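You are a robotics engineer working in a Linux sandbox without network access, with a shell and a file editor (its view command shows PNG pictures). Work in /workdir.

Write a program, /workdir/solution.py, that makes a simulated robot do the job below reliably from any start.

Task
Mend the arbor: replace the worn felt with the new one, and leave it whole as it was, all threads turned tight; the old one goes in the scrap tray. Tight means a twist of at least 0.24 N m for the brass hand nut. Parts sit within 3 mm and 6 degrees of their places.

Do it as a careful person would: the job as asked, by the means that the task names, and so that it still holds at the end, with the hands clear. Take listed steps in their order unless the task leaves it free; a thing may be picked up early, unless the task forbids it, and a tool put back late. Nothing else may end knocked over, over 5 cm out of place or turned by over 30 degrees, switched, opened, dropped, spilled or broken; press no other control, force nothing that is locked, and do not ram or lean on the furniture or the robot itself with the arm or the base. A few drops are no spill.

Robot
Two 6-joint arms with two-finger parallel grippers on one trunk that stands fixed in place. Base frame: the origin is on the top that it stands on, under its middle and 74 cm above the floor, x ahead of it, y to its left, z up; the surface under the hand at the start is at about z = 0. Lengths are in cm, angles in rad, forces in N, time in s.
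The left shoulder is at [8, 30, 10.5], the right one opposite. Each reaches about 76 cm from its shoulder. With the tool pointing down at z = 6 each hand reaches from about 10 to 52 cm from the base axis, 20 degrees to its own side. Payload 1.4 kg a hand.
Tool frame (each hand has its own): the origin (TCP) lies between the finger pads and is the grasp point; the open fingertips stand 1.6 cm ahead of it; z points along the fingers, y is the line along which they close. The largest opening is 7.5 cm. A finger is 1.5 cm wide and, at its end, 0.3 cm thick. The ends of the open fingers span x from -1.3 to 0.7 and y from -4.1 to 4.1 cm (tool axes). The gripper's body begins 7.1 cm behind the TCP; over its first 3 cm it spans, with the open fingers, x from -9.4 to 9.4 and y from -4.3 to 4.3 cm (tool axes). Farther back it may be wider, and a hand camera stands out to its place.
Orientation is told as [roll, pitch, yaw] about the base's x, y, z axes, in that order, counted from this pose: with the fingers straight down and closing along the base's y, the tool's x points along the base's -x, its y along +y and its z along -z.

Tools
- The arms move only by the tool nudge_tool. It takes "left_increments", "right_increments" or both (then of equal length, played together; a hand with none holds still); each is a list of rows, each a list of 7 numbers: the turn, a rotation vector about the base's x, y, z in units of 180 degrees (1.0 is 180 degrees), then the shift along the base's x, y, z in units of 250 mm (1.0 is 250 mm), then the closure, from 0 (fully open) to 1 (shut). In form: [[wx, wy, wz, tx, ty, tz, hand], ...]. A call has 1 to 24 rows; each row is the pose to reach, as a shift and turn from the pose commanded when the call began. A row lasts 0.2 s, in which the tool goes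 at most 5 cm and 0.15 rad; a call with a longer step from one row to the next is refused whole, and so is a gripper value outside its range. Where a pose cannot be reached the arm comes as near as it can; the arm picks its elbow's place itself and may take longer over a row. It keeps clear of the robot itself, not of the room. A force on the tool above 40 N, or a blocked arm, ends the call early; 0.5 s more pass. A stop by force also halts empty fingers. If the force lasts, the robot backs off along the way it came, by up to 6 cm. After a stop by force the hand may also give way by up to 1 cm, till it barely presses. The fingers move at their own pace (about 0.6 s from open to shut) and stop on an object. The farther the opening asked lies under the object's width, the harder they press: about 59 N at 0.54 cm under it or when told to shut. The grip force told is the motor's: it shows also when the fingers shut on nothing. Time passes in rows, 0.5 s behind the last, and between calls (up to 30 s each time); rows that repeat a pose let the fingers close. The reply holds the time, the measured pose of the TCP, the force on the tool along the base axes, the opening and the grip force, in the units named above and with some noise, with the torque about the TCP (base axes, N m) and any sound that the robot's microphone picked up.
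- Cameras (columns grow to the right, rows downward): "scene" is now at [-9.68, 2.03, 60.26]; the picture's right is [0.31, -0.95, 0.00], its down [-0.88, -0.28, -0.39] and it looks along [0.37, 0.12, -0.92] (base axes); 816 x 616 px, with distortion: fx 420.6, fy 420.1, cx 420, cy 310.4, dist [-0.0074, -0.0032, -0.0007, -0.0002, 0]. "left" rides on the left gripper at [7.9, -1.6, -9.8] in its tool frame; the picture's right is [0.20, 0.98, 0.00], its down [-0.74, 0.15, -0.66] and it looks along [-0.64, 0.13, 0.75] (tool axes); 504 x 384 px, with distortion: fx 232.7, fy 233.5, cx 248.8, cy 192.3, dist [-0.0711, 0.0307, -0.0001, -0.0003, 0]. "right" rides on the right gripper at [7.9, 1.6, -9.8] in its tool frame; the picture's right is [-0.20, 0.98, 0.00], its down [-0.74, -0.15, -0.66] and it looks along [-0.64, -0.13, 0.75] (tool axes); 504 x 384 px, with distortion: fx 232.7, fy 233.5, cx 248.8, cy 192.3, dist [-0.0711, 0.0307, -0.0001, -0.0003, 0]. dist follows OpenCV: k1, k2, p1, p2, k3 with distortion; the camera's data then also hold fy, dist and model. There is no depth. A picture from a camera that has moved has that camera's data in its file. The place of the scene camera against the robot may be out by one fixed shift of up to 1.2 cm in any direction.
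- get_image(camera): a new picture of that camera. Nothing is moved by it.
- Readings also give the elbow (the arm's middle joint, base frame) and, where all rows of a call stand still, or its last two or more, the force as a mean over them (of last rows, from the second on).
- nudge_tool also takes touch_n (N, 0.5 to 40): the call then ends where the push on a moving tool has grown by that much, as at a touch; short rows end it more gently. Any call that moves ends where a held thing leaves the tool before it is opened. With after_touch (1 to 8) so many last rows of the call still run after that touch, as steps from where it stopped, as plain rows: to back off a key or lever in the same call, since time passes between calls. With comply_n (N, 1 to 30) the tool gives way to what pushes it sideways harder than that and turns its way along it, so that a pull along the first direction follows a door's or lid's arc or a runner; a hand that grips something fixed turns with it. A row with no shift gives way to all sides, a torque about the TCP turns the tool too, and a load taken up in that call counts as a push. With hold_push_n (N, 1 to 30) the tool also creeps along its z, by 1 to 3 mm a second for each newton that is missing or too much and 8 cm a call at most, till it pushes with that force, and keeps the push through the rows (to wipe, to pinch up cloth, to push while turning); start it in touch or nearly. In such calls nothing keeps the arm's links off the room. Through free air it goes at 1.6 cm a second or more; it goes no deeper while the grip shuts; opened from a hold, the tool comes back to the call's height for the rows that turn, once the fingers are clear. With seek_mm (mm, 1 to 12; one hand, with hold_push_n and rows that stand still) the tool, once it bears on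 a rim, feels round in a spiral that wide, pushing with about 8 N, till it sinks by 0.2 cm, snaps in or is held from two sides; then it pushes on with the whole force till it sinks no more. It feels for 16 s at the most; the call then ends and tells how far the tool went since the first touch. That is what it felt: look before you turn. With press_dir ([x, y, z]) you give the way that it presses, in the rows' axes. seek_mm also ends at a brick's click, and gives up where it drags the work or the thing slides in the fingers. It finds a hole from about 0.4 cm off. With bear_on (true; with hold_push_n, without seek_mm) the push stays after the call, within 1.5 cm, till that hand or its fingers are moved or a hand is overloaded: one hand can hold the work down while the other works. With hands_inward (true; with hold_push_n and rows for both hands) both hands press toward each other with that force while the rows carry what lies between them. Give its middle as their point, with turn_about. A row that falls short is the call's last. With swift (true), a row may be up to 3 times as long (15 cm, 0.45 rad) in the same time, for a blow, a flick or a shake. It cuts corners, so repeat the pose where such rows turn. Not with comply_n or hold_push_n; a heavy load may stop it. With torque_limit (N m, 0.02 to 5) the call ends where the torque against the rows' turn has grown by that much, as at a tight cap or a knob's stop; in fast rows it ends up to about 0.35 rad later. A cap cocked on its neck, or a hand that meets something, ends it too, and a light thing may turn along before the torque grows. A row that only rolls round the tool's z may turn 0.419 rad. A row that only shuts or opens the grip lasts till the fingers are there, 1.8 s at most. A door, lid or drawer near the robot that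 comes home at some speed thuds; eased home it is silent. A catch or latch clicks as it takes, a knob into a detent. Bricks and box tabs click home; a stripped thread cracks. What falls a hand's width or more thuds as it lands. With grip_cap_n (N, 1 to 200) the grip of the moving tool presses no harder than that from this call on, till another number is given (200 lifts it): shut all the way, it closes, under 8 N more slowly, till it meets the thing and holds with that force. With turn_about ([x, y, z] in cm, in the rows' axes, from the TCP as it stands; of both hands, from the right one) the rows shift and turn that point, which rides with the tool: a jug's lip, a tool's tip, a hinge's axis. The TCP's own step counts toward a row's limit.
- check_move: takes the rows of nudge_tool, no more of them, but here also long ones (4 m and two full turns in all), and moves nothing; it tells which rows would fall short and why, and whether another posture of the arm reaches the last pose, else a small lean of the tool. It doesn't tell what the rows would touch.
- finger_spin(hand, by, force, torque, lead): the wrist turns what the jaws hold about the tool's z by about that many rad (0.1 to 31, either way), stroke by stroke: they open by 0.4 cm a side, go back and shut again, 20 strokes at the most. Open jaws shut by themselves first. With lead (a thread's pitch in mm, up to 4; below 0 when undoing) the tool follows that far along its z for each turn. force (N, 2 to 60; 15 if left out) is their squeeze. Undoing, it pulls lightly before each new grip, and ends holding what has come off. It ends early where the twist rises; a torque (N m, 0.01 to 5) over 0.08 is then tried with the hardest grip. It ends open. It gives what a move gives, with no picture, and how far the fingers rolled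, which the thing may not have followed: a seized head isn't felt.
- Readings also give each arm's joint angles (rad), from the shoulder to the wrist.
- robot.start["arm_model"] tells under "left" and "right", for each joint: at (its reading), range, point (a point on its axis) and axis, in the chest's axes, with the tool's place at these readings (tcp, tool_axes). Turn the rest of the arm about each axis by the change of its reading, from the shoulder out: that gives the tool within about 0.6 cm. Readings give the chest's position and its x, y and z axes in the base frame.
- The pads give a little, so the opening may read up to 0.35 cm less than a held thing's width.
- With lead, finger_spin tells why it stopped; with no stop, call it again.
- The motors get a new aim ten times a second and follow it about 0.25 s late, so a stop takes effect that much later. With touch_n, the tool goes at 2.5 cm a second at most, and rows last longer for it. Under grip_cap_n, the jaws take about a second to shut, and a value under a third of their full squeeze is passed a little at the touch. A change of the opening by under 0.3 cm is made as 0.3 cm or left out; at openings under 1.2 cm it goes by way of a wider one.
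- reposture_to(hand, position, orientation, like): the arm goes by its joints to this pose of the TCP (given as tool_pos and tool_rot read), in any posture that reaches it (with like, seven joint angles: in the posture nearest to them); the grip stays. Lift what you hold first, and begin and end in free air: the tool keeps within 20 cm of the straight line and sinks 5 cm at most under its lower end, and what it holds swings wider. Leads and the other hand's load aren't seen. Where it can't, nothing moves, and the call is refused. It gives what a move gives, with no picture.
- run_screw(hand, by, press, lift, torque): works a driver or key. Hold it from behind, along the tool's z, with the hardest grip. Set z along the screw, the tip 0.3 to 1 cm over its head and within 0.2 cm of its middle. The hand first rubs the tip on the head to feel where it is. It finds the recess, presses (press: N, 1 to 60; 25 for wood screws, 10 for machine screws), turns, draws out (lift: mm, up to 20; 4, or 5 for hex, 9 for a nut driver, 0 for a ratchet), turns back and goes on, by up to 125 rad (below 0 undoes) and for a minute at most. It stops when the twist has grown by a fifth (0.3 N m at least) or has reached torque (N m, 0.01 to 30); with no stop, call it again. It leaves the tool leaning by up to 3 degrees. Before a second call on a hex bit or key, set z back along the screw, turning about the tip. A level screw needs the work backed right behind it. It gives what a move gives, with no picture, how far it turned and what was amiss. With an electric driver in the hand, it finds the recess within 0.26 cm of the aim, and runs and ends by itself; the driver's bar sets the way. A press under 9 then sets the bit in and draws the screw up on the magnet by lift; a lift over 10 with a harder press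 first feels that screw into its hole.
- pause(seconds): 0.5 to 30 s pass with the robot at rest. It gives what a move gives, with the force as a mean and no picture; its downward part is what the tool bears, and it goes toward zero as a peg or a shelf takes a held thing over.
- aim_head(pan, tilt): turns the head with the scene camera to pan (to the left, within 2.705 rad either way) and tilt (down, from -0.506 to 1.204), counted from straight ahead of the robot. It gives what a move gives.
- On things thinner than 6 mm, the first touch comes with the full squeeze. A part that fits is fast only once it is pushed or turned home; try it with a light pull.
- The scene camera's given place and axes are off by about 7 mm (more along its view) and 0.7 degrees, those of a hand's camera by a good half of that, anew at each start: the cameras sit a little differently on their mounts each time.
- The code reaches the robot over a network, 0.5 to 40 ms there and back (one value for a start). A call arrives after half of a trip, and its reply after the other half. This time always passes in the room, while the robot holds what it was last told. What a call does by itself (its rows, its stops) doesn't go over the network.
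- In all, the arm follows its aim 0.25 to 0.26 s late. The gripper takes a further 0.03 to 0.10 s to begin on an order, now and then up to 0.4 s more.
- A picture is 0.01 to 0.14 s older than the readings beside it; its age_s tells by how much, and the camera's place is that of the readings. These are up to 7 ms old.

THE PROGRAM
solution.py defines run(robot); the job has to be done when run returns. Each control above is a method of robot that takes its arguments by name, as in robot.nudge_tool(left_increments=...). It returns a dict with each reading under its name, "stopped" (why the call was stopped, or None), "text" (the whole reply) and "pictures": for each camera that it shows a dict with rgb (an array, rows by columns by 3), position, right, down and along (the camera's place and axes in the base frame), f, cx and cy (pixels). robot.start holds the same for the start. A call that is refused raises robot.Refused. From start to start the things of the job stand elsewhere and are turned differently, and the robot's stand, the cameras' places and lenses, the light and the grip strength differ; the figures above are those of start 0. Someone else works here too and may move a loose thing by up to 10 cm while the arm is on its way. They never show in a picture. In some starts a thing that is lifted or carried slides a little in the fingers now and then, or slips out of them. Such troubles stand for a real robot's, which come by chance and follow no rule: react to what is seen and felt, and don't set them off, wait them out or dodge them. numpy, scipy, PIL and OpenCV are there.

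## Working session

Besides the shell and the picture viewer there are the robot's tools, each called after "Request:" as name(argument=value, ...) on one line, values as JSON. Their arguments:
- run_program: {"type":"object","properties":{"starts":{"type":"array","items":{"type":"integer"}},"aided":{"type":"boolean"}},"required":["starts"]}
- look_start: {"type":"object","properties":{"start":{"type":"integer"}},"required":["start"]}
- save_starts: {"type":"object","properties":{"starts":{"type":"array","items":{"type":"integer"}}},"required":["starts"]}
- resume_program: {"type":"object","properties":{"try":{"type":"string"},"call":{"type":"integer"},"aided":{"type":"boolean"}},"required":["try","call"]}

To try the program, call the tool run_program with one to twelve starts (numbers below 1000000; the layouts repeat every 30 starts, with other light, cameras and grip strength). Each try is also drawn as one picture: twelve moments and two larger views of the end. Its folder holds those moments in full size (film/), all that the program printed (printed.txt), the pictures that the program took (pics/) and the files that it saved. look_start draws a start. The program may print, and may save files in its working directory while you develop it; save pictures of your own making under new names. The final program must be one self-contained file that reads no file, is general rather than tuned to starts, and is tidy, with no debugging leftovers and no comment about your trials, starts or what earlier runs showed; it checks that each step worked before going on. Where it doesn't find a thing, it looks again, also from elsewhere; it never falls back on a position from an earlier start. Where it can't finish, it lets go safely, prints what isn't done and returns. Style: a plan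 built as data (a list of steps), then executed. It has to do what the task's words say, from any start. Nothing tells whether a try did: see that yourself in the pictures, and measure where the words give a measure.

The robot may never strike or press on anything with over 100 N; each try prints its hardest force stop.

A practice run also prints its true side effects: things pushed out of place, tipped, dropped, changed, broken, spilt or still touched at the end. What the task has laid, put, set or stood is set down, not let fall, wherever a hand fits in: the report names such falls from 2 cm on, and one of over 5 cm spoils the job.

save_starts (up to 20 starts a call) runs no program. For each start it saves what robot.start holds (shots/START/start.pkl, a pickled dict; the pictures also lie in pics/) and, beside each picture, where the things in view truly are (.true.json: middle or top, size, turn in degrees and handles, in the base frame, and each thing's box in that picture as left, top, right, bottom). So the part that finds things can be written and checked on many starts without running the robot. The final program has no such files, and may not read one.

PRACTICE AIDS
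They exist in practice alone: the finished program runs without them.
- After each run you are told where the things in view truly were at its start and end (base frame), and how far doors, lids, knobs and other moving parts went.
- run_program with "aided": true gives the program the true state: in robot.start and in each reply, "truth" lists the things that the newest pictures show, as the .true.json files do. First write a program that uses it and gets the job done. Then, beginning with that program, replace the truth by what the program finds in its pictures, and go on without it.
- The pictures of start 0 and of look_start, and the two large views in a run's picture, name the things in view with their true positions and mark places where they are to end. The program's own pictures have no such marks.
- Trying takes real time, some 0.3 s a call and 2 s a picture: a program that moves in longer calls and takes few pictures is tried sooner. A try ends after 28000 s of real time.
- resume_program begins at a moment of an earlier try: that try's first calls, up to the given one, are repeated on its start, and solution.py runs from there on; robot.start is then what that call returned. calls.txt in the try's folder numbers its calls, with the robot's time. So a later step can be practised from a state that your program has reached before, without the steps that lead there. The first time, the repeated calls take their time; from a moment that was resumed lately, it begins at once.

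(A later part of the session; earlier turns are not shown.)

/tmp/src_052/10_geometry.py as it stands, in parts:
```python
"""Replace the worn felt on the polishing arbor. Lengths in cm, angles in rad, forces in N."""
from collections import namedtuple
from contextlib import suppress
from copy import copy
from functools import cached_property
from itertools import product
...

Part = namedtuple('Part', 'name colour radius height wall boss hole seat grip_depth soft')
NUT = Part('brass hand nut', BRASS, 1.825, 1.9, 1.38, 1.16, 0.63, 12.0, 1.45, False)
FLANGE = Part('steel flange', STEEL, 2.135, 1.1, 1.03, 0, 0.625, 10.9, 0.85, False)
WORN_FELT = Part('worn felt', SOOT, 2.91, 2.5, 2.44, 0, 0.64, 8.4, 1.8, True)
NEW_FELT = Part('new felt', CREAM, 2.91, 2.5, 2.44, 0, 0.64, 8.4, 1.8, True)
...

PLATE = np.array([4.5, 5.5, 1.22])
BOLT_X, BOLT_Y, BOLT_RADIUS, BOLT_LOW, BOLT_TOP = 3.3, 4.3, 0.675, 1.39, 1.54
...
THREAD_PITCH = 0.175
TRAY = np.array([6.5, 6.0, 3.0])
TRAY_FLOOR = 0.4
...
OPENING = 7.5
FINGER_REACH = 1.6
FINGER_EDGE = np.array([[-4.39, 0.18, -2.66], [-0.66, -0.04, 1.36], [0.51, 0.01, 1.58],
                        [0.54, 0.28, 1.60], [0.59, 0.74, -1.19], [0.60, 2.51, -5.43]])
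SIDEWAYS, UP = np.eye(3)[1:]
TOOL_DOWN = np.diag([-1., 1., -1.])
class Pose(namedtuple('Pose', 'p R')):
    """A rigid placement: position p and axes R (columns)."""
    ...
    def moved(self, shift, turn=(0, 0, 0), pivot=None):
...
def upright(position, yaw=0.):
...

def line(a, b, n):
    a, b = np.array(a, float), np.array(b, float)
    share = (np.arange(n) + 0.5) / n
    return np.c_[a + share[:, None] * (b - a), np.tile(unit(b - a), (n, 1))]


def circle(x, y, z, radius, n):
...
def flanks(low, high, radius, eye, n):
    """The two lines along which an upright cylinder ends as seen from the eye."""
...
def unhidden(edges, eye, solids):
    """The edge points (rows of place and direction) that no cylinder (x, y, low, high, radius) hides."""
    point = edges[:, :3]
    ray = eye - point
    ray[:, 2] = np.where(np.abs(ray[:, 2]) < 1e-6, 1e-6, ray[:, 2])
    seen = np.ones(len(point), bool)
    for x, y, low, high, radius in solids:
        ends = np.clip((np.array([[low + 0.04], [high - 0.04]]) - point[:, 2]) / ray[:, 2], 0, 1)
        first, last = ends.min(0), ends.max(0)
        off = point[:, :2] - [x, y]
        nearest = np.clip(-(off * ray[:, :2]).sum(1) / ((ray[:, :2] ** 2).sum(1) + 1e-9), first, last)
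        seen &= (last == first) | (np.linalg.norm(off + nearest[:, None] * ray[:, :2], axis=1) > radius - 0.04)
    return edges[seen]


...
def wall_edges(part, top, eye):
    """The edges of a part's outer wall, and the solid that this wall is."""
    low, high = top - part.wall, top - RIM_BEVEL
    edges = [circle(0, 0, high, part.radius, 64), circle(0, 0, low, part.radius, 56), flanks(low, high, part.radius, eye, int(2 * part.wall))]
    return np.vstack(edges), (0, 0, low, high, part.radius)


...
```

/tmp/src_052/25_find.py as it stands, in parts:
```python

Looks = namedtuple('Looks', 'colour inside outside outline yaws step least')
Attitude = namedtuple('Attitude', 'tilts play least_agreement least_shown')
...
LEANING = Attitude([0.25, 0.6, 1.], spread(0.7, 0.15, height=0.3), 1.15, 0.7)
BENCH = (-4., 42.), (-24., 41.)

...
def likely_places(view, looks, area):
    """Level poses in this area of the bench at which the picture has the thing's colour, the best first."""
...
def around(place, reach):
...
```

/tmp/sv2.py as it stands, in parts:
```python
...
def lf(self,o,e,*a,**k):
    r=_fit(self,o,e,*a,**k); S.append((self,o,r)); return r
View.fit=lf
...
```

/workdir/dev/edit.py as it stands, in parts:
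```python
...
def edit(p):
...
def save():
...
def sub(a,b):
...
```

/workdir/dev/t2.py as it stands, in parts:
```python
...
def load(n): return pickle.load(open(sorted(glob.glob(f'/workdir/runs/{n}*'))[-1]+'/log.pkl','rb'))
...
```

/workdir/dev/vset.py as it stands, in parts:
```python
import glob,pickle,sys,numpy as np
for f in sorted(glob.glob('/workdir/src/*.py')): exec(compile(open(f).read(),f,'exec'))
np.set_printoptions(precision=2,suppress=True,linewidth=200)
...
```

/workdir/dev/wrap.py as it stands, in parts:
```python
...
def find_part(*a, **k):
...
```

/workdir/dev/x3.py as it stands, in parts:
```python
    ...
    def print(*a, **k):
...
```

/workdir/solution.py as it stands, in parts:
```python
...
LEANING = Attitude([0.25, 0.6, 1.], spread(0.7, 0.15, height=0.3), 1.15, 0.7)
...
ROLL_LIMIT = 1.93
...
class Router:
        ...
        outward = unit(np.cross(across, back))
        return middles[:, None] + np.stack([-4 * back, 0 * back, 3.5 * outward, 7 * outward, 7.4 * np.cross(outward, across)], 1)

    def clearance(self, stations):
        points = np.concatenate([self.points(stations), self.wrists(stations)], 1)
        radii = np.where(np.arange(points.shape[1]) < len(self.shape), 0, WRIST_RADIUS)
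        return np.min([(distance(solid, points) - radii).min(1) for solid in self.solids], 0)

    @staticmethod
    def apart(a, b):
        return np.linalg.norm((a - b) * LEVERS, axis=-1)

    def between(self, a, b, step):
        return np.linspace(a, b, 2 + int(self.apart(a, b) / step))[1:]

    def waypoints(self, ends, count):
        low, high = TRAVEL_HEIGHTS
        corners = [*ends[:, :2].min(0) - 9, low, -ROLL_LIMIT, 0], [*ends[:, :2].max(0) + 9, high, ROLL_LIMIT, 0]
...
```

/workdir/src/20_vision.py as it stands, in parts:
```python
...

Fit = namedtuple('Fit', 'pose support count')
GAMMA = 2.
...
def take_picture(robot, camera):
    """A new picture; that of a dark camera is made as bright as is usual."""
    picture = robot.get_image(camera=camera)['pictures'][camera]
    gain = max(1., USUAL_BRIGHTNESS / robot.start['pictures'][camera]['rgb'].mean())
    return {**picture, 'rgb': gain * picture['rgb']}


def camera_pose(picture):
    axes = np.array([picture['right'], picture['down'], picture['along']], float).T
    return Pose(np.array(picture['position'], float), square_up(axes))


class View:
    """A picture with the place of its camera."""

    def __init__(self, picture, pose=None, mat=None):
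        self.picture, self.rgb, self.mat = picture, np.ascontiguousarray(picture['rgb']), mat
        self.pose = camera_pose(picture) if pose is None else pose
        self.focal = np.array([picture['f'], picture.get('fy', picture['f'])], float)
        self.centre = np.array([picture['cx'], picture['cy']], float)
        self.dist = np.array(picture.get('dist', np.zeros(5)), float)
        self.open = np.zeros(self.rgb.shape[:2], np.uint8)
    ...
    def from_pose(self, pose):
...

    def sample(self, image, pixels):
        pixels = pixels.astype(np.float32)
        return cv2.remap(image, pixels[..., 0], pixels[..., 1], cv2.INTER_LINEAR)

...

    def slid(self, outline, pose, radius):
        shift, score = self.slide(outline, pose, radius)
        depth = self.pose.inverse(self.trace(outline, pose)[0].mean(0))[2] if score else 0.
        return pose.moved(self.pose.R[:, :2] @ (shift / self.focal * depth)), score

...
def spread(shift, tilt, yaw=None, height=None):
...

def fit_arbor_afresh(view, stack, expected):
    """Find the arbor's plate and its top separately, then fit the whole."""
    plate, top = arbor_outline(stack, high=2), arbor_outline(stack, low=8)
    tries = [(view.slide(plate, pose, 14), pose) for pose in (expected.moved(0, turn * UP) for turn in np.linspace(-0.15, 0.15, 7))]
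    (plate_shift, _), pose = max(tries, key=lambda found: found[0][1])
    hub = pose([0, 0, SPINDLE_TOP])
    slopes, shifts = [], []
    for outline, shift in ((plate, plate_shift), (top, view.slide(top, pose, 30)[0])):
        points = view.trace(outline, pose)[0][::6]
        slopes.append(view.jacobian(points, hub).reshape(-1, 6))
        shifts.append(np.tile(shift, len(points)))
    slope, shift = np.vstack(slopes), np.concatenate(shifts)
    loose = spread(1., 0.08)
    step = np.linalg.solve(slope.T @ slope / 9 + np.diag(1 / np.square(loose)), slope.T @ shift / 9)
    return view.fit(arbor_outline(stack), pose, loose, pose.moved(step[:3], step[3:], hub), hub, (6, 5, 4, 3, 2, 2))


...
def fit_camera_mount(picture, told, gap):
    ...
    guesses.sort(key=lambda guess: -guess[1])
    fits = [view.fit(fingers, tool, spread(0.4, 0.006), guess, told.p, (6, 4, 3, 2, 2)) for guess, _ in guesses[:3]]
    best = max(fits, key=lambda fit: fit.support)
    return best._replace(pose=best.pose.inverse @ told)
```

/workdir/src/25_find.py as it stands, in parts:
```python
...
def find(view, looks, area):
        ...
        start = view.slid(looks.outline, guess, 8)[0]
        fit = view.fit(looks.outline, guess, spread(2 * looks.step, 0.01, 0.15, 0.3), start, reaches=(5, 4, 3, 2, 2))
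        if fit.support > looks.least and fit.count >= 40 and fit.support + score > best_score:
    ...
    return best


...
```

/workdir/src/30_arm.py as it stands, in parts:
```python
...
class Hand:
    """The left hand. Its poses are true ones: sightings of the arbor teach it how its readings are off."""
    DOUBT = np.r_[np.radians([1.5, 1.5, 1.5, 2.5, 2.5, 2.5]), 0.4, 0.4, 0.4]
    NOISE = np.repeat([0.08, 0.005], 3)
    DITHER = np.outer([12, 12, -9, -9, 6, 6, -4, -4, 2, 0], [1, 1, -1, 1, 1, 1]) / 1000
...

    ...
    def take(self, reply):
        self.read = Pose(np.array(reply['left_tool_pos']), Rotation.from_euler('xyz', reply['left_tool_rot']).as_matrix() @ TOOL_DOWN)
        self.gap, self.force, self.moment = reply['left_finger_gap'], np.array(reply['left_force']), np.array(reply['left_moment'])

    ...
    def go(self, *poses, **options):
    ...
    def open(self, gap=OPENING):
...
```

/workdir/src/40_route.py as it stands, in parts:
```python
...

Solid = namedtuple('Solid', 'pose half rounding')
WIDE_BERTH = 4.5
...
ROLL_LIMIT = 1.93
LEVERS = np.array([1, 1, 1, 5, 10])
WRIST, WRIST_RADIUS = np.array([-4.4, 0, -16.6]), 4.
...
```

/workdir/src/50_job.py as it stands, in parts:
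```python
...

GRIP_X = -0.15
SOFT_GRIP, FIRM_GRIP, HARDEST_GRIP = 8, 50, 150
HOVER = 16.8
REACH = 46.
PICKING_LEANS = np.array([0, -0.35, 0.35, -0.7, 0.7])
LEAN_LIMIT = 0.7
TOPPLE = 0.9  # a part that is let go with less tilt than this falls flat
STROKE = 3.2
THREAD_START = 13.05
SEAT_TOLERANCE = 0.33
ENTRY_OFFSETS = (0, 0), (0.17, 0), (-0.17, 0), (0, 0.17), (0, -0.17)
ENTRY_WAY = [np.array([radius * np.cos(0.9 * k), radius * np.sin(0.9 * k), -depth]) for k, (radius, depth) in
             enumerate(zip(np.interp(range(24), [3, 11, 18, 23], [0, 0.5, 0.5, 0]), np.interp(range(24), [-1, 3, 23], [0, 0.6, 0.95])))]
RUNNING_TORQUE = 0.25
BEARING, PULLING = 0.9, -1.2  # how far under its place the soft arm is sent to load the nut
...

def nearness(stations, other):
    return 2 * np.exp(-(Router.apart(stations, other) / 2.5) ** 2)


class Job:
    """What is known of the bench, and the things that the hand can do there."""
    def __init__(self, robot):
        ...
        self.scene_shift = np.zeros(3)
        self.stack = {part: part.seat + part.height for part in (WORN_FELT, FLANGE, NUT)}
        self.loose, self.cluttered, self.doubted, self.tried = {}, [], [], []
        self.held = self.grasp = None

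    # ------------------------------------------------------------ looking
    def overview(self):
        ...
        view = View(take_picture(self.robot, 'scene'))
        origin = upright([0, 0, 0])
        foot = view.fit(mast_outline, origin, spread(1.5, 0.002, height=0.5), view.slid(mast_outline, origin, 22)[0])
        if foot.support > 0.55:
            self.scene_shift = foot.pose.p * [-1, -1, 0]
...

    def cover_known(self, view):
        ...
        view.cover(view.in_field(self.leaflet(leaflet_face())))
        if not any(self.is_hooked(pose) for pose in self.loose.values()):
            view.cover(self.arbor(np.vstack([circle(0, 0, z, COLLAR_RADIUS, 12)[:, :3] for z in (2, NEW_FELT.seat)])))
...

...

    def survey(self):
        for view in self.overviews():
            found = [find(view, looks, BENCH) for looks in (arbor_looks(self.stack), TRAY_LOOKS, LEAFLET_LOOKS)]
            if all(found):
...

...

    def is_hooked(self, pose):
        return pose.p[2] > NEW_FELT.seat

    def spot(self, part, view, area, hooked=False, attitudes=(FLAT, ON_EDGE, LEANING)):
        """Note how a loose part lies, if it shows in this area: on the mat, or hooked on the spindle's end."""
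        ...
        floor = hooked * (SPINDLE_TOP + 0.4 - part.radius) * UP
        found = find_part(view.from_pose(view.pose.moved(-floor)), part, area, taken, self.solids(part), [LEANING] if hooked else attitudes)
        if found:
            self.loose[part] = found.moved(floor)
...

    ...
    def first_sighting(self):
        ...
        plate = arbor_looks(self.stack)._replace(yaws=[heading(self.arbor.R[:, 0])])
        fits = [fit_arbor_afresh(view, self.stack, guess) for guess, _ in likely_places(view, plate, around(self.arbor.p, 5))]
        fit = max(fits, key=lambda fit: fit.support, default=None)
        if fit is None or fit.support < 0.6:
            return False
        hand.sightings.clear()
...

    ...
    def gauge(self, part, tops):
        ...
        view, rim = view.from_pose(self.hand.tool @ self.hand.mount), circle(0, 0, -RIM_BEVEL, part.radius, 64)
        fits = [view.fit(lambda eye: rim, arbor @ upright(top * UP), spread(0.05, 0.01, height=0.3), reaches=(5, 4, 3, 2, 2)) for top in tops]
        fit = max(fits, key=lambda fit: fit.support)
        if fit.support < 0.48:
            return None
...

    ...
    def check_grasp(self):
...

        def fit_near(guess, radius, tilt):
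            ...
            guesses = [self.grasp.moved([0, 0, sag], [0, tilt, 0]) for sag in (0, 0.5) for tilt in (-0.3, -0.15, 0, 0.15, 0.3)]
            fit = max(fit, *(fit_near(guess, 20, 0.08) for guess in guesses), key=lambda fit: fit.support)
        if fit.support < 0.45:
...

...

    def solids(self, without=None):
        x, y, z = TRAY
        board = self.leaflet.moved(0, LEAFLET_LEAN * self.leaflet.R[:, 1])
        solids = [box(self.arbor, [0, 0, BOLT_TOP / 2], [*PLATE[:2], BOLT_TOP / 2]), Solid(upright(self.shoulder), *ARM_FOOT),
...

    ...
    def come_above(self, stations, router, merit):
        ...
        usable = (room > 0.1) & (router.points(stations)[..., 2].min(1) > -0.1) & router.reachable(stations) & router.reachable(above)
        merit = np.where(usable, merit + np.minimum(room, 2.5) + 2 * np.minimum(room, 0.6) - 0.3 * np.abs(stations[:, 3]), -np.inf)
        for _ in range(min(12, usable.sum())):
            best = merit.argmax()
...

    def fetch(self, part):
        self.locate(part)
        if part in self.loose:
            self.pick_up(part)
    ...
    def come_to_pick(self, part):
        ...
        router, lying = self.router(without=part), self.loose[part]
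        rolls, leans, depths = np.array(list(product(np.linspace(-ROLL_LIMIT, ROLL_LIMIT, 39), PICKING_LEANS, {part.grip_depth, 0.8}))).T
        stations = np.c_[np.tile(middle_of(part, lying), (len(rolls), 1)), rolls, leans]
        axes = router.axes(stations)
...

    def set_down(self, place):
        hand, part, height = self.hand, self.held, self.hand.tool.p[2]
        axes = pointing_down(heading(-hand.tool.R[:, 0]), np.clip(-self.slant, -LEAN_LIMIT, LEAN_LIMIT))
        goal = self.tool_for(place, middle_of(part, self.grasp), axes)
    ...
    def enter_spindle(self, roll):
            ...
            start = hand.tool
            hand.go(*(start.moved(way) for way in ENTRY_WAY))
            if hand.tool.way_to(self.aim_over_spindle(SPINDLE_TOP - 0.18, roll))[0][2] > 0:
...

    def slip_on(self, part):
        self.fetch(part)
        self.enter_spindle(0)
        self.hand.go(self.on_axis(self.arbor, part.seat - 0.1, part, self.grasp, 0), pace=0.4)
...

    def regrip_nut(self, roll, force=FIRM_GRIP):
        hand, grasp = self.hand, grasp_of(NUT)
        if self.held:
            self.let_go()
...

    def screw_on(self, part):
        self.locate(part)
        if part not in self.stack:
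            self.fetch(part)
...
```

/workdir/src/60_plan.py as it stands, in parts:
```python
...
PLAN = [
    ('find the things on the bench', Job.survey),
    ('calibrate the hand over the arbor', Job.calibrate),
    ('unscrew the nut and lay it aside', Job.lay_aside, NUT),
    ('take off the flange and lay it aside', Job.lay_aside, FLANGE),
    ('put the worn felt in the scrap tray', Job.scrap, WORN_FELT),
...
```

View /workdir/v/sv2.png

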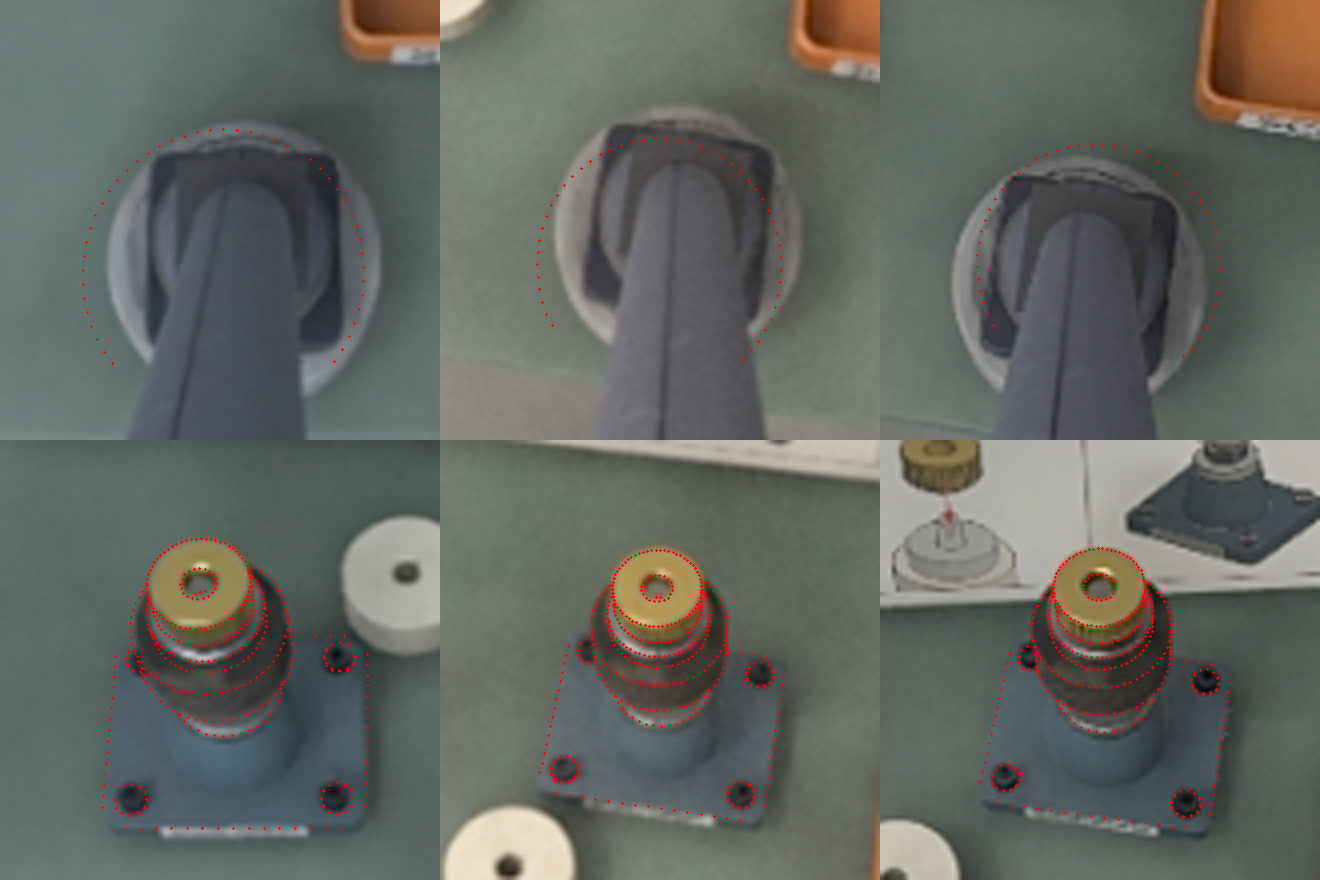

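```bash
cd /workdir; cat > /tmp/sv3.py <<'E'
import sys,glob,pickle,json
hm,hf=sys.argv[1:3]
for f in sorted(glob.glob('/workdir/src/*.py')):
    s=open(f).read().replace('spread(1.5, 0.002, height=0.5)',f'spread(1.5, 0.002, height={hm})').replace('spread(2 * looks.step, 0.01, 0.15, 0.3)',f'spread(2 * looks.step, 0.01, 0.15, {hf})')
    exec(compile(s,f,'exec'),globals())
np.set_printoptions(precision=2,suppress=True,linewidth=150)
FITS=[]
_fit=View.fit
def lf(self,o,*a,**k):
    r=_fit(self,o,*a,**k); FITS.append((o.__qualname__,r.support,r.pose.p[2])); return r
View.fit=lf
class Moved(BaseException): pass
rows=[];bad=[]
for n,extra in [(n,0) for n in range(1000,1060,2)]+[(1047,0),(1005,0),(1002,1),(1002,-1),(1047,1),(1047,-1),(1004,1),(1004,-1),(1005,1),(1005,-1)]:
    st=pickle.load(open(f'/workdir/shots/{n}/start.pkl','rb')); p=st['pictures']['scene']; p['position']=list(np.array(p['position'])+extra*np.array(p['along']))
    class R:
        start=st
        def get_image(s,camera): return st
        def aim_head(s,**k): raise Moved()
    FITS.clear(); job=Job(R())
    try: job.survey()
    except Moved: bad.append((n,extra)); continue
    sup=[max([s for o,s,z in FITS if q in o] or [0]) for q in ('mast','arbor','tray','<lambda>')]
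    rows.append([extra!=0,np.hypot(*(job.arbor.p[:2]-[19,7])),np.hypot(*(job.tray.p[:2]-job.arbor.p[:2]-[-4,-17])),*sup,NEW_FELT in job.loose])
rows=np.array(rows)
for e in (0,1):
    r=rows[rows[:,0]==e][:,1:]; print(hm,hf,'extra' if e else 'plain','err mean',r[:,:2].mean(0),'max',r[:,:2].max(0),'sup min',r[:,2:].min(0),bad)
E
(python3 /tmp/sv3.py 0.5 0.3; python3 /tmp/sv3.py 1.0 0.6 ) & (python3 /tmp/sv3.py 1.5 1.2; python3 /tmp/sv3.py 0.5 0.7); wait
```

```text
0.5 0.3 plain err mean [0.17 0.33] max [0.53 0.8 ] sup min [0.64 0.63 0.75 0.67 1.  ] [(1002, 1), (1005, 1)]
0.5 0.3 extra err mean [0.36 0.59] max [0.67 0.92] sup min [0.79 0.77 0.92 0.88 1.  ] [(1002, 1), (1005, 1)]
1.5 1.2 plain err mean [0.18 0.25] max [0.77 0.55] sup min [0.64 0.77 0.75 0.61 1.  ] []
1.5 1.2 extra err mean [0.32 0.59] max [0.81 1.15] sup min [0.81 0.8  0.78 0.5  0.  ] []
1.0 0.6 plain err mean [0.17 0.28] max [0.66 0.82] sup min [0.64 0.77 0.75 0.68 1.  ] []
1.0 0.6 extra err mean [0.32 0.71] max [0.75 1.86] sup min [0.79 0.79 0.74 0.51 0.  ] []
0.5 0.7 plain err mean [0.17 0.29] max [0.45 0.79] sup min [0.64 0.77 0.75 0.67 1.  ] []
0.5 0.7 extra err mean [0.45 0.68] max [0.78 1.54] sup min [0.43 0.8  0.71 0.58 0.  ] []
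```

```bash
cd /workdir; sed -i "s/    exec(compile(s,f,'exec'),globals())/    s=s.replace('foot.pose.p * [-1, -1, 0]','-foot.pose.p'); exec(compile(s,f,'exec'),globals())/" /tmp/sv3.py; (python3 /tmp/sv3.py 1.0 0.3; python3 /tmp/sv3.py 1.0 0.6 ) & (python3 /tmp/sv3.py 1.5 0.6; python3 /tmp/sv3.py 0.6 0.6); wait
```

```text
1.0 0.3 plain err mean [0.15 0.28] max [0.53 0.82] sup min [0.64 0.77 0.75 0.87 1.  ] [(1004, -1)]
1.0 0.3 extra err mean [0.25 0.41] max [0.68 0.91] sup min [0.79 0.79 0.77 0.88 1.  ] [(1004, -1)]
1.5 0.6 plain err mean [0.17 0.29] max [0.65 0.98] sup min [0.64 0.77 0.75 0.87 1.  ] []
1.5 0.6 extra err mean [0.29 0.49] max [0.76 1.09] sup min [0.81 0.8  0.75 0.88 1.  ] []
1.0 0.6 plain err mean [0.17 0.3 ] max [0.6  0.98] sup min [0.64 0.77 0.75 0.87 1.  ] []
1.0 0.6 extra err mean [0.29 0.51] max [0.75 1.1 ] sup min [0.79 0.8  0.78 0.88 1.  ] []
0.6 0.6 plain err mean [0.17 0.28] max [0.5  0.83] sup min [0.64 0.77 0.75 0.87 1.  ] []
0.6 0.6 extra err mean [0.41 0.65] max [0.73 1.56] sup min [0.49 0.79 0.7  0.58 1.  ] []
```

```bash
cd /workdir; python3 - <<'E'
exec(open('dev/edit.py').read())
edit('src/50_job.py')
sub('spread(1.5, 0.002, height=0.5)','spread(1.5, 0.002, height=1.)')
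sub('foot.pose.p * [-1, -1, 0]','-foot.pose.p')
edit('src/25_find.py')
sub('spread(2 * looks.step, 0.01, 0.15, 0.3)','spread(2 * looks.step, 0.01, 0.15, 0.6)')
save()
E
sed -i 's/S.append((self,o,r))/S.append((copy(self),o,r))/' /tmp/sv2.py; python3 /tmp/sv2.py 1002 1047 1004 1005; python3 -c "
import cv2; im=cv2.imread('/workdir/v/sv2.png'); cv2.imwrite('/workdir/v/sv2.png',im[:440])"
```

```text
1002 mast 0.9361702127659575 [ 0.04  0.74 -1.81] [0. 0.]
1002 arbor 0.8032786885245902 [19.02  6.93 -0.91] [0.76 0.16]
1047 mast 0.6382978723404256 [-1.02  0.57 -0.04] [0. 0.]
1047 arbor 0.8177570093457944 [19.27  7.37  0.64] [ 0.3  -0.34]
1004 mast 0.8297872340425532 [ 0.96 -0.6  -1.08] [ 0. -0.]
1004 arbor 0.8508158508158508 [18.55  7.4   2.09] [0.14 0.56]
1005 mast 0.9361702127659575 [-1.08  0.31 -1.66] [-0. -0.]
1005 arbor 0.8243559718969555 [19.08  6.84 -0.84] [0.78 0.07]
```

View /workdir/v/sv2.png

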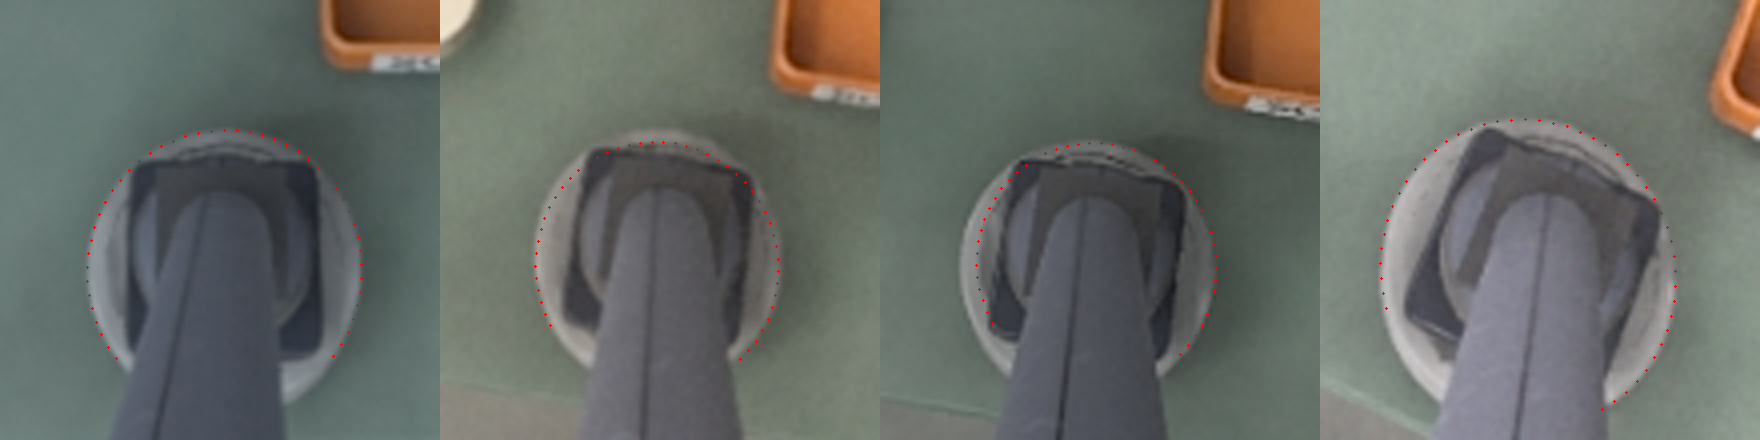

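```bash
cd /workdir; python3 - <<'E'
exec(open('dev/edit.py').read())
edit('src/50_job.py')
sub('''        origin = upright([0, 0, 0])
        foot = view.fit(mast_outline, origin, spread(1.5, 0.002, height=1.), view.slid(mast_outline, origin, 22)[0])
''','''        guesses = [view.slid(mast_outline, upright(height * UP), 22)[0] for height in (0, -1.2, 1.2, -2.4, 2.4)]
        foot = best_of(view.fit(mast_outline, upright([0, 0, 0]), spread(1.5, 0.002, height=1.2), guess) for guess in guesses)
''')
sub('''        fits = [fit_arbor_afresh(view, self.stack, guess) for guess, _ in likely_places(view, plate, around(self.arbor.p, 5))]
        fit = max(fits, key=lambda fit: fit.support, default=None)
        if fit is None or fit.support < 0.6:
''','''        fit = best_of(fit_arbor_afresh(view, self.stack, guess) for guess, _ in likely_places(view, plate, around(self.arbor.p, 5)))
        if fit.support < 0.6:
''')
sub('''        fits = [view.fit(lambda eye: rim, arbor @ upright(top * UP), spread(0.05, 0.01, height=0.3), reaches=(5, 4, 3, 2, 2)) for top in tops]
        fit = max(fits, key=lambda fit: fit.support)
''','''        guesses = [arbor @ upright(top * UP) for top in tops]
        fit = best_of(view.fit(lambda eye: rim, guess, spread(0.05, 0.01, height=0.3), reaches=(5, 4, 3, 2, 2)) for guess in guesses)
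''')
sub("fit = max(fit, *(fit_near(guess, 20, 0.08) for guess in guesses), key=lambda fit: fit.support)","fit = best_of([fit, *(fit_near(guess, 20, 0.08) for guess in guesses)])")
edit('src/20_vision.py')
sub('''def fit_arbor_afresh(''','''def best_of(fits):
    return max(fits, key=lambda fit: fit.support, default=Fit(None, 0., 0))


def fit_arbor_afresh(''')
sub('''    fits = [view.fit(fingers, tool, spread(0.4, 0.006), guess, told.p, (6, 4, 3, 2, 2)) for guess, _ in guesses[:3]]
    best = max(fits, key=lambda fit: fit.support)
''','''    best = best_of(view.fit(fingers, tool, spread(0.4, 0.006), guess, told.p, (6, 4, 3, 2, 2)) for guess, _ in guesses[:3])
''')
save()
E
sed -i "s/for n,extra in \[(n,0) for n in range(1000,1060,2)\]/for n,extra in [(n,0) for n in eval(sys.argv[3])]/; s/rows.append(\[extra!=0,/rows.append([extra!=0,/; s/NEW_FELT in job.loose\])/NEW_FELT in job.loose,-abs(max([(s,z) for o,s,z in FITS if 'arbor' in o])[1])])/" /tmp/sv3.py
python3 /tmp/sv3.py 1 1 'range(1000,1060)' & python3 /tmp/sv3.py 1 1 'range(40)'; wait
```

```text
1 1 plain err mean [0.15 0.27] max [0.39 0.97] sup min [ 0.85  0.79  0.75  0.82  1.   -0.89] []
1 1 extra err mean [0.17 0.31] max [0.31 0.5 ] sup min [ 0.91  0.8   0.75  0.9   1.   -0.92] []
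1 1 plain err mean [0.17 0.26] max [0.47 0.98] sup min [ 0.83  0.77  0.75  0.86  1.   -0.85] []
1 1 extra err mean [0.17 0.31] max [0.31 0.5 ] sup min [ 0.91  0.8   0.75  0.9   1.   -0.92] []
```

```bash
cd /workdir; python3 - <<'E'
exec(open('dev/edit.py').read())
edit('src/10_geometry.py')
sub('''"""Replace the worn felt on the polishing arbor. Lengths in cm, angles in rad, forces in N."""''',
'''"""Replace the worn felt on the polishing arbor. Lengths in cm, angles in rad, forces in N.

The head's camera finds the things on the bench; the left hand does the work, guided by its own camera, on whose
pictures the outlines of the things are laid. The steps are listed in PLAN, at the end.
"""''')
sub('''Part = namedtuple(''','''# A part is a disc with a hole, and its pose is that of its top face. wall is the height of its outer wall, boss the radius of
# a collar under that, seat the height of its underside on the arbor, grip_depth how far down its side the fingertips go.
Part = namedtuple(''')
sub("PLATE = np.array([4.5, 5.5, 1.22])","PLATE = np.array([4.5, 5.5, 1.22])  # the arbor's foot: half its sides, and its height")
sub("TRAY = np.array([6.5, 6.0, 3.0])","TRAY = np.array([6.5, 6.0, 3.0])  # likewise")
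sub("FINGER_REACH = 1.6\n","FINGER_REACH = 1.6  # beyond the tool's origin\n")
sub('''def line(a, b, n):
''','''def line(a, b, n):
    """Edge points, as rows of place and direction. An outline is a function that gives those seen from an eye's place."""
''')
sub('"""The edge points (rows of place and direction) that no cylinder (x, y, low, high, radius) hides."""','"""The edge points that no cylinder (x, y, low, high, radius) hides."""')
edit('src/20_vision.py')
sub("Fit = namedtuple('Fit', 'pose support count')","Fit = namedtuple('Fit', 'pose support count')  # support is the share of the count of outline points that lie on an edge")
sub('"""A picture with the place of its camera."""','"""A picture with the place of its camera, the tint of the mat in it, and a mask of the pixels that count."""')
sub('''    def slid(self, outline, pose, radius):
''','''    def slid(self, outline, pose, radius):
        """The pose moved across the view by that shift, and its score."""
''')
edit('src/25_find.py')
sub("Looks = namedtuple('Looks', 'colour inside outside outline yaws step least')","# How a thing that stands level is searched for: points that have its colour and points that have not, its outline,\n# the turns and the step to try, and the least support to believe.\nLooks = namedtuple('Looks', 'colour inside outside outline yaws step least')\n# A way in which a loose part can lie: the tilts to try, how far a fit may stray, and what it takes to believe it.")
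sub("BENCH = (-4., 42.), (-24., 41.)","BENCH = (-4., 42.), (-24., 41.)  # the work area before the robot, in x and y")
edit('src/30_arm.py')
sub("    DOUBT = np.r_[np.radians([1.5, 1.5, 1.5, 2.5, 2.5, 2.5]), 0.4, 0.4, 0.4]\n    NOISE = np.repeat([0.08, 0.005], 3)","    DOUBT = np.r_[np.radians([1.5, 1.5, 1.5, 2.5, 2.5, 2.5]), 0.4, 0.4, 0.4]  # of the joints' readings and the arm's place\n    NOISE = np.repeat([0.08, 0.005], 3)  # of a sighting's shift and turn")
edit('src/40_route.py')
sub("Solid = namedtuple('Solid', 'pose half rounding')","Solid = namedtuple('Solid', 'pose half rounding')  # a box by half its sides, widened sideways by the rounding")
sub("LEVERS = np.array([1, 1, 1, 5, 10])","LEVERS = np.array([1, 1, 1, 5, 10])  # the length that each of a station's numbers counts for")
edit('src/50_job.py')
sub('''GRIP_X = -0.15
SOFT_GRIP, FIRM_GRIP, HARDEST_GRIP = 8, 50, 150
HOVER = 16.8
REACH = 46.
''','''GRIP_X = -0.15  # where along the tool's x a part is taken
SOFT_GRIP, FIRM_GRIP, HARDEST_GRIP = 8, 50, 150  # caps on the squeeze; the last is above what the fingers can do
HOVER = 16.8  # at this height the hand is clear of the arbor
REACH = 46.  # from the shoulder
''')
sub('''STROKE = 3.2
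THREAD_START = 13.05
SEAT_TOLERANCE = 0.33
ENTRY_OFFSETS = (0, 0), (0.17, 0), (-0.17, 0), (0, 0.17), (0, -0.17)
ENTRY_WAY = [np.array([radius * np.cos(0.9 * k), radius * np.sin(0.9 * k), -depth]) for k, (radius, depth) in
             enumerate(zip(np.interp(range(24), [3, 11, 18, 23], [0, 0.5, 0.5, 0]), np.interp(range(24), [-1, 3, 23], [0, 0.6, 0.95])))]
''','''STROKE = 3.2  # the nut's turn between two grips
THREAD_START = 13.05  # the height of the nut's underside where the thread takes
SEAT_TOLERANCE = 0.33
ENTRY_OFFSETS = (0, 0), (0.17, 0), (-0.17, 0), (0, 0.17), (0, -0.17)
''')
sub('''def nearness(''','''def entry_way():
    """Shifts that lead down onto the spindle's end, round it in a spiral and back to its middle."""
    rows = np.arange(24)
    radius, depth = np.interp(rows, [3, 11, 18, 23], [0, 0.5, 0.5, 0]), np.interp(rows, [-1, 3, 23], [0, 0.6, 0.95])
    return np.c_[radius * np.cos(0.9 * rows), radius * np.sin(0.9 * rows), -depth]


def nearness(''')
sub("for way in ENTRY_WAY","for way in entry_way()")
sub('''        self.stack = {part: part.seat + part.height for part in (WORN_FELT, FLANGE, NUT)}
        self.loose, self.cluttered, self.doubted, self.tried = {}, [], [], []
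        self.held = self.grasp = None
''','''        self.stack = {part: part.seat + part.height for part in (WORN_FELT, FLANGE, NUT)}  # the heights of their tops
        self.loose = {}  # the poses of the parts that lie about
        self.held = self.grasp = None  # the part in the fingers, and its pose in the tool frame
        self.cluttered = []  # places at which the mat was not bare
        self.doubted = []  # places of what looked like a part but was out of reach
        self.tried = []  # stations from which a part was to be taken
''')
sub('''    def survey(self):
''','''    def survey(self):
        """Find the arbor, the tray and the leaflet that stands behind them."""
''')
sub('''    def solids(self, without=None):
''','''    def solids(self, without=None):
        """All that the hand has to keep clear of."""
''')
sub('''    def fetch(self, part):
''','''    def fetch(self, part):
        """Get a part into the fingers, upright, from wherever it is."""
''')
sub('''    def set_down(self, place):
''','''    def set_down(self, place):
        """Lower the held part until it rests at this place, let go, and see that it lies there."""
''')
sub('''    def slip_on(self, part):
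''','''    def slip_on(self, part):
        """Slide a part down the spindle, and see that it sits on its seat."""
''')
sub('''    def regrip_nut(self, roll, force=FIRM_GRIP):
''','''    def regrip_nut(self, roll, force=FIRM_GRIP):
        """Open, roll the hand to here, see how high the nut is, and take it again."""
''')
sub('''    def screw_on(self, part):
''','''    def screw_on(self, part):
        """Start the nut on the thread, unless it is on, and run it down until it stops on its seat."""
''')
save()
E
dev/build.sh; awk 'length>132{print FILENAME":"FNR": "length}' src/*.py; cat > /tmp/unused.py <<'E'
import ast,re,collections
s=''.join(open(f).read() for f in sorted(__import__('glob').glob('/workdir/src/*.py')))
t=ast.parse(s); names=set()
for n in ast.walk(t):
    if isinstance(n,(ast.FunctionDef,ast.ClassDef)): names.add(n.name)
    elif isinstance(n,ast.Name) and isinstance(n.ctx,ast.Store): names.add(n.id)
    elif isinstance(n,ast.alias): names.add(n.asname or n.name)
    elif isinstance(n,ast.arg): names.add(n.arg)
use=collections.Counter(n.id if isinstance(n,ast.Name) else n.attr for n in ast.walk(t) if isinstance(n,(ast.Name,ast.Attribute)) and isinstance(n.ctx,ast.Load))
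print([n for n in names if not use[n] and not n.startswith('__')])
for f in ast.walk(t):
    if isinstance(f,ast.FunctionDef):
        st={n.id for n in ast.walk(f) if isinstance(n,ast.Name) and isinstance(n.ctx,ast.Store)}|{a.arg for a in f.args.args}
        ld={n.id for n in ast.walk(f) if isinstance(n,ast.Name) and isinstance(n.ctx,ast.Load)}
        if st-ld-{'_'}: print(f.name,st-ld-{'_'})
E
python3 /tmp/unused.py
```

```text
1771 solution.py
src/10_geometry.py:181: 142
src/30_arm.py:114: 134
src/50_job.py:113: 140
src/50_job.py:214: 133
src/50_job.py:298: 134
src/50_job.py:375: 137
['run', '_']
mast_outline {'eye'}
tray_outline {'eye'}
likely_places {'score'}
sample {'self'}
is_hooked {'self'}
```

```bash
cd /workdir; python3 - <<'E'
exec(open('dev/edit.py').read())
edit('src/10_geometry.py')
sub('''    edges = [circle(0, 0, high, part.radius, 64), circle(0, 0, low, part.radius, 56), flanks(low, high, part.radius, eye, int(2 * part.wall))]
    return np.vstack(edges), (0, 0, low, high, part.radius)''','''    rims = circle(0, 0, high, part.radius, 64), circle(0, 0, low, part.radius, 56)
    return np.vstack([*rims, flanks(low, high, part.radius, eye, int(2 * part.wall))]), (0, 0, low, high, part.radius)''')
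edit('src/20_vision.py')
sub("    def sample(self, image, pixels):","    @staticmethod\n    def sample(image, pixels):")
edit('src/30_arm.py')
sub('''        self.read = Pose(np.array(reply['left_tool_pos']), Rotation.from_euler('xyz', reply['left_tool_rot']).as_matrix() @ TOOL_DOWN)
''','''        axes = Rotation.from_euler('xyz', reply['left_tool_rot']).as_matrix() @ TOOL_DOWN
        self.read = Pose(np.array(reply['left_tool_pos']), axes)
''')
edit('src/50_job.py')
sub('''    def is_hooked(self, pose):
        return pose.p[2] > NEW_FELT.seat

''','')
sub('''def entry_way():''','''def is_hooked(pose):
    """Whether a loose part hangs on the spindle's end."""
    return pose.p[2] > NEW_FELT.seat


def entry_way():''')
s=s.replace('self.is_hooked(','is_hooked(')
sub('''        found = find_part(view.from_pose(view.pose.moved(-floor)), part, area, taken, self.solids(part), [LEANING] if hooked else attitudes)
''','''        lowered = view.from_pose(view.pose.moved(-floor))
        found = find_part(lowered, part, area, taken, self.solids(part), [LEANING] if hooked else attitudes)
''')
sub('''        guesses = [arbor @ upright(top * UP) for top in tops]
        fit = best_of(view.fit(lambda eye: rim, guess, spread(0.05, 0.01, height=0.3), reaches=(5, 4, 3, 2, 2)) for guess in guesses)
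''','''        play = spread(0.05, 0.01, height=0.3)
        fit = best_of(view.fit(lambda eye: rim, arbor @ upright(top * UP), play, reaches=(5, 4, 3, 2, 2)) for top in tops)
''')
sub('''        merit = np.where(usable, merit + np.minimum(room, 2.5) + 2 * np.minimum(room, 0.6) - 0.3 * np.abs(stations[:, 3]), -np.inf)
''','''        ease = np.minimum(room, 2.5) + 2 * np.minimum(room, 0.6) - 0.3 * np.abs(stations[:, 3])
        merit = np.where(usable, merit + ease, -np.inf)
''')
sub('''        rolls, leans, depths = np.array(list(product(np.linspace(-ROLL_LIMIT, ROLL_LIMIT, 39), PICKING_LEANS, {part.grip_depth, 0.8}))).T
''','''        choices = product(np.linspace(-ROLL_LIMIT, ROLL_LIMIT, 39), PICKING_LEANS, (part.grip_depth, 0.8))
        rolls, leans, depths = np.array(list(choices)).T
''')
save()
E
sed -i 's/^DROPS, DROP_RATE = .*/DROPS, DROP_RATE = 2, 0.014/' dev/wrap.py; dev/build.sh; grep -n "^RESUME\|^DROPS" solution.py; awk 'length>132{print FILENAME":"FNR": "length}' src/*.py; python3 /tmp/rp.py 056_start1013 400 3
```

```text
1778 solution.py
1679:RESUME = None
1681:DROPS, DROP_RATE = 2, 0.014
src/50_job.py:301: 134
The arbor is mended.
calls 353 real 28 cpu 29 troubles []
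 #351 t626 n4 d [ 0.02 -0.02  3.09] w-0.00 -> [20.16  8.92 17.22] yaw-1.733 F [0.1, 3.3, -3.4] Mz -0.06 gap 7.51
travel [27.99 28.01 16.8   0.  ]
  #352 t630 n14 d [ 8.15 19.47 -0.32] w1.64 -> [28.19 28.37 17.04] yaw-0.092 F [-1.7, -0.1, -1.5] Mz -0.02 gap 7.51
```

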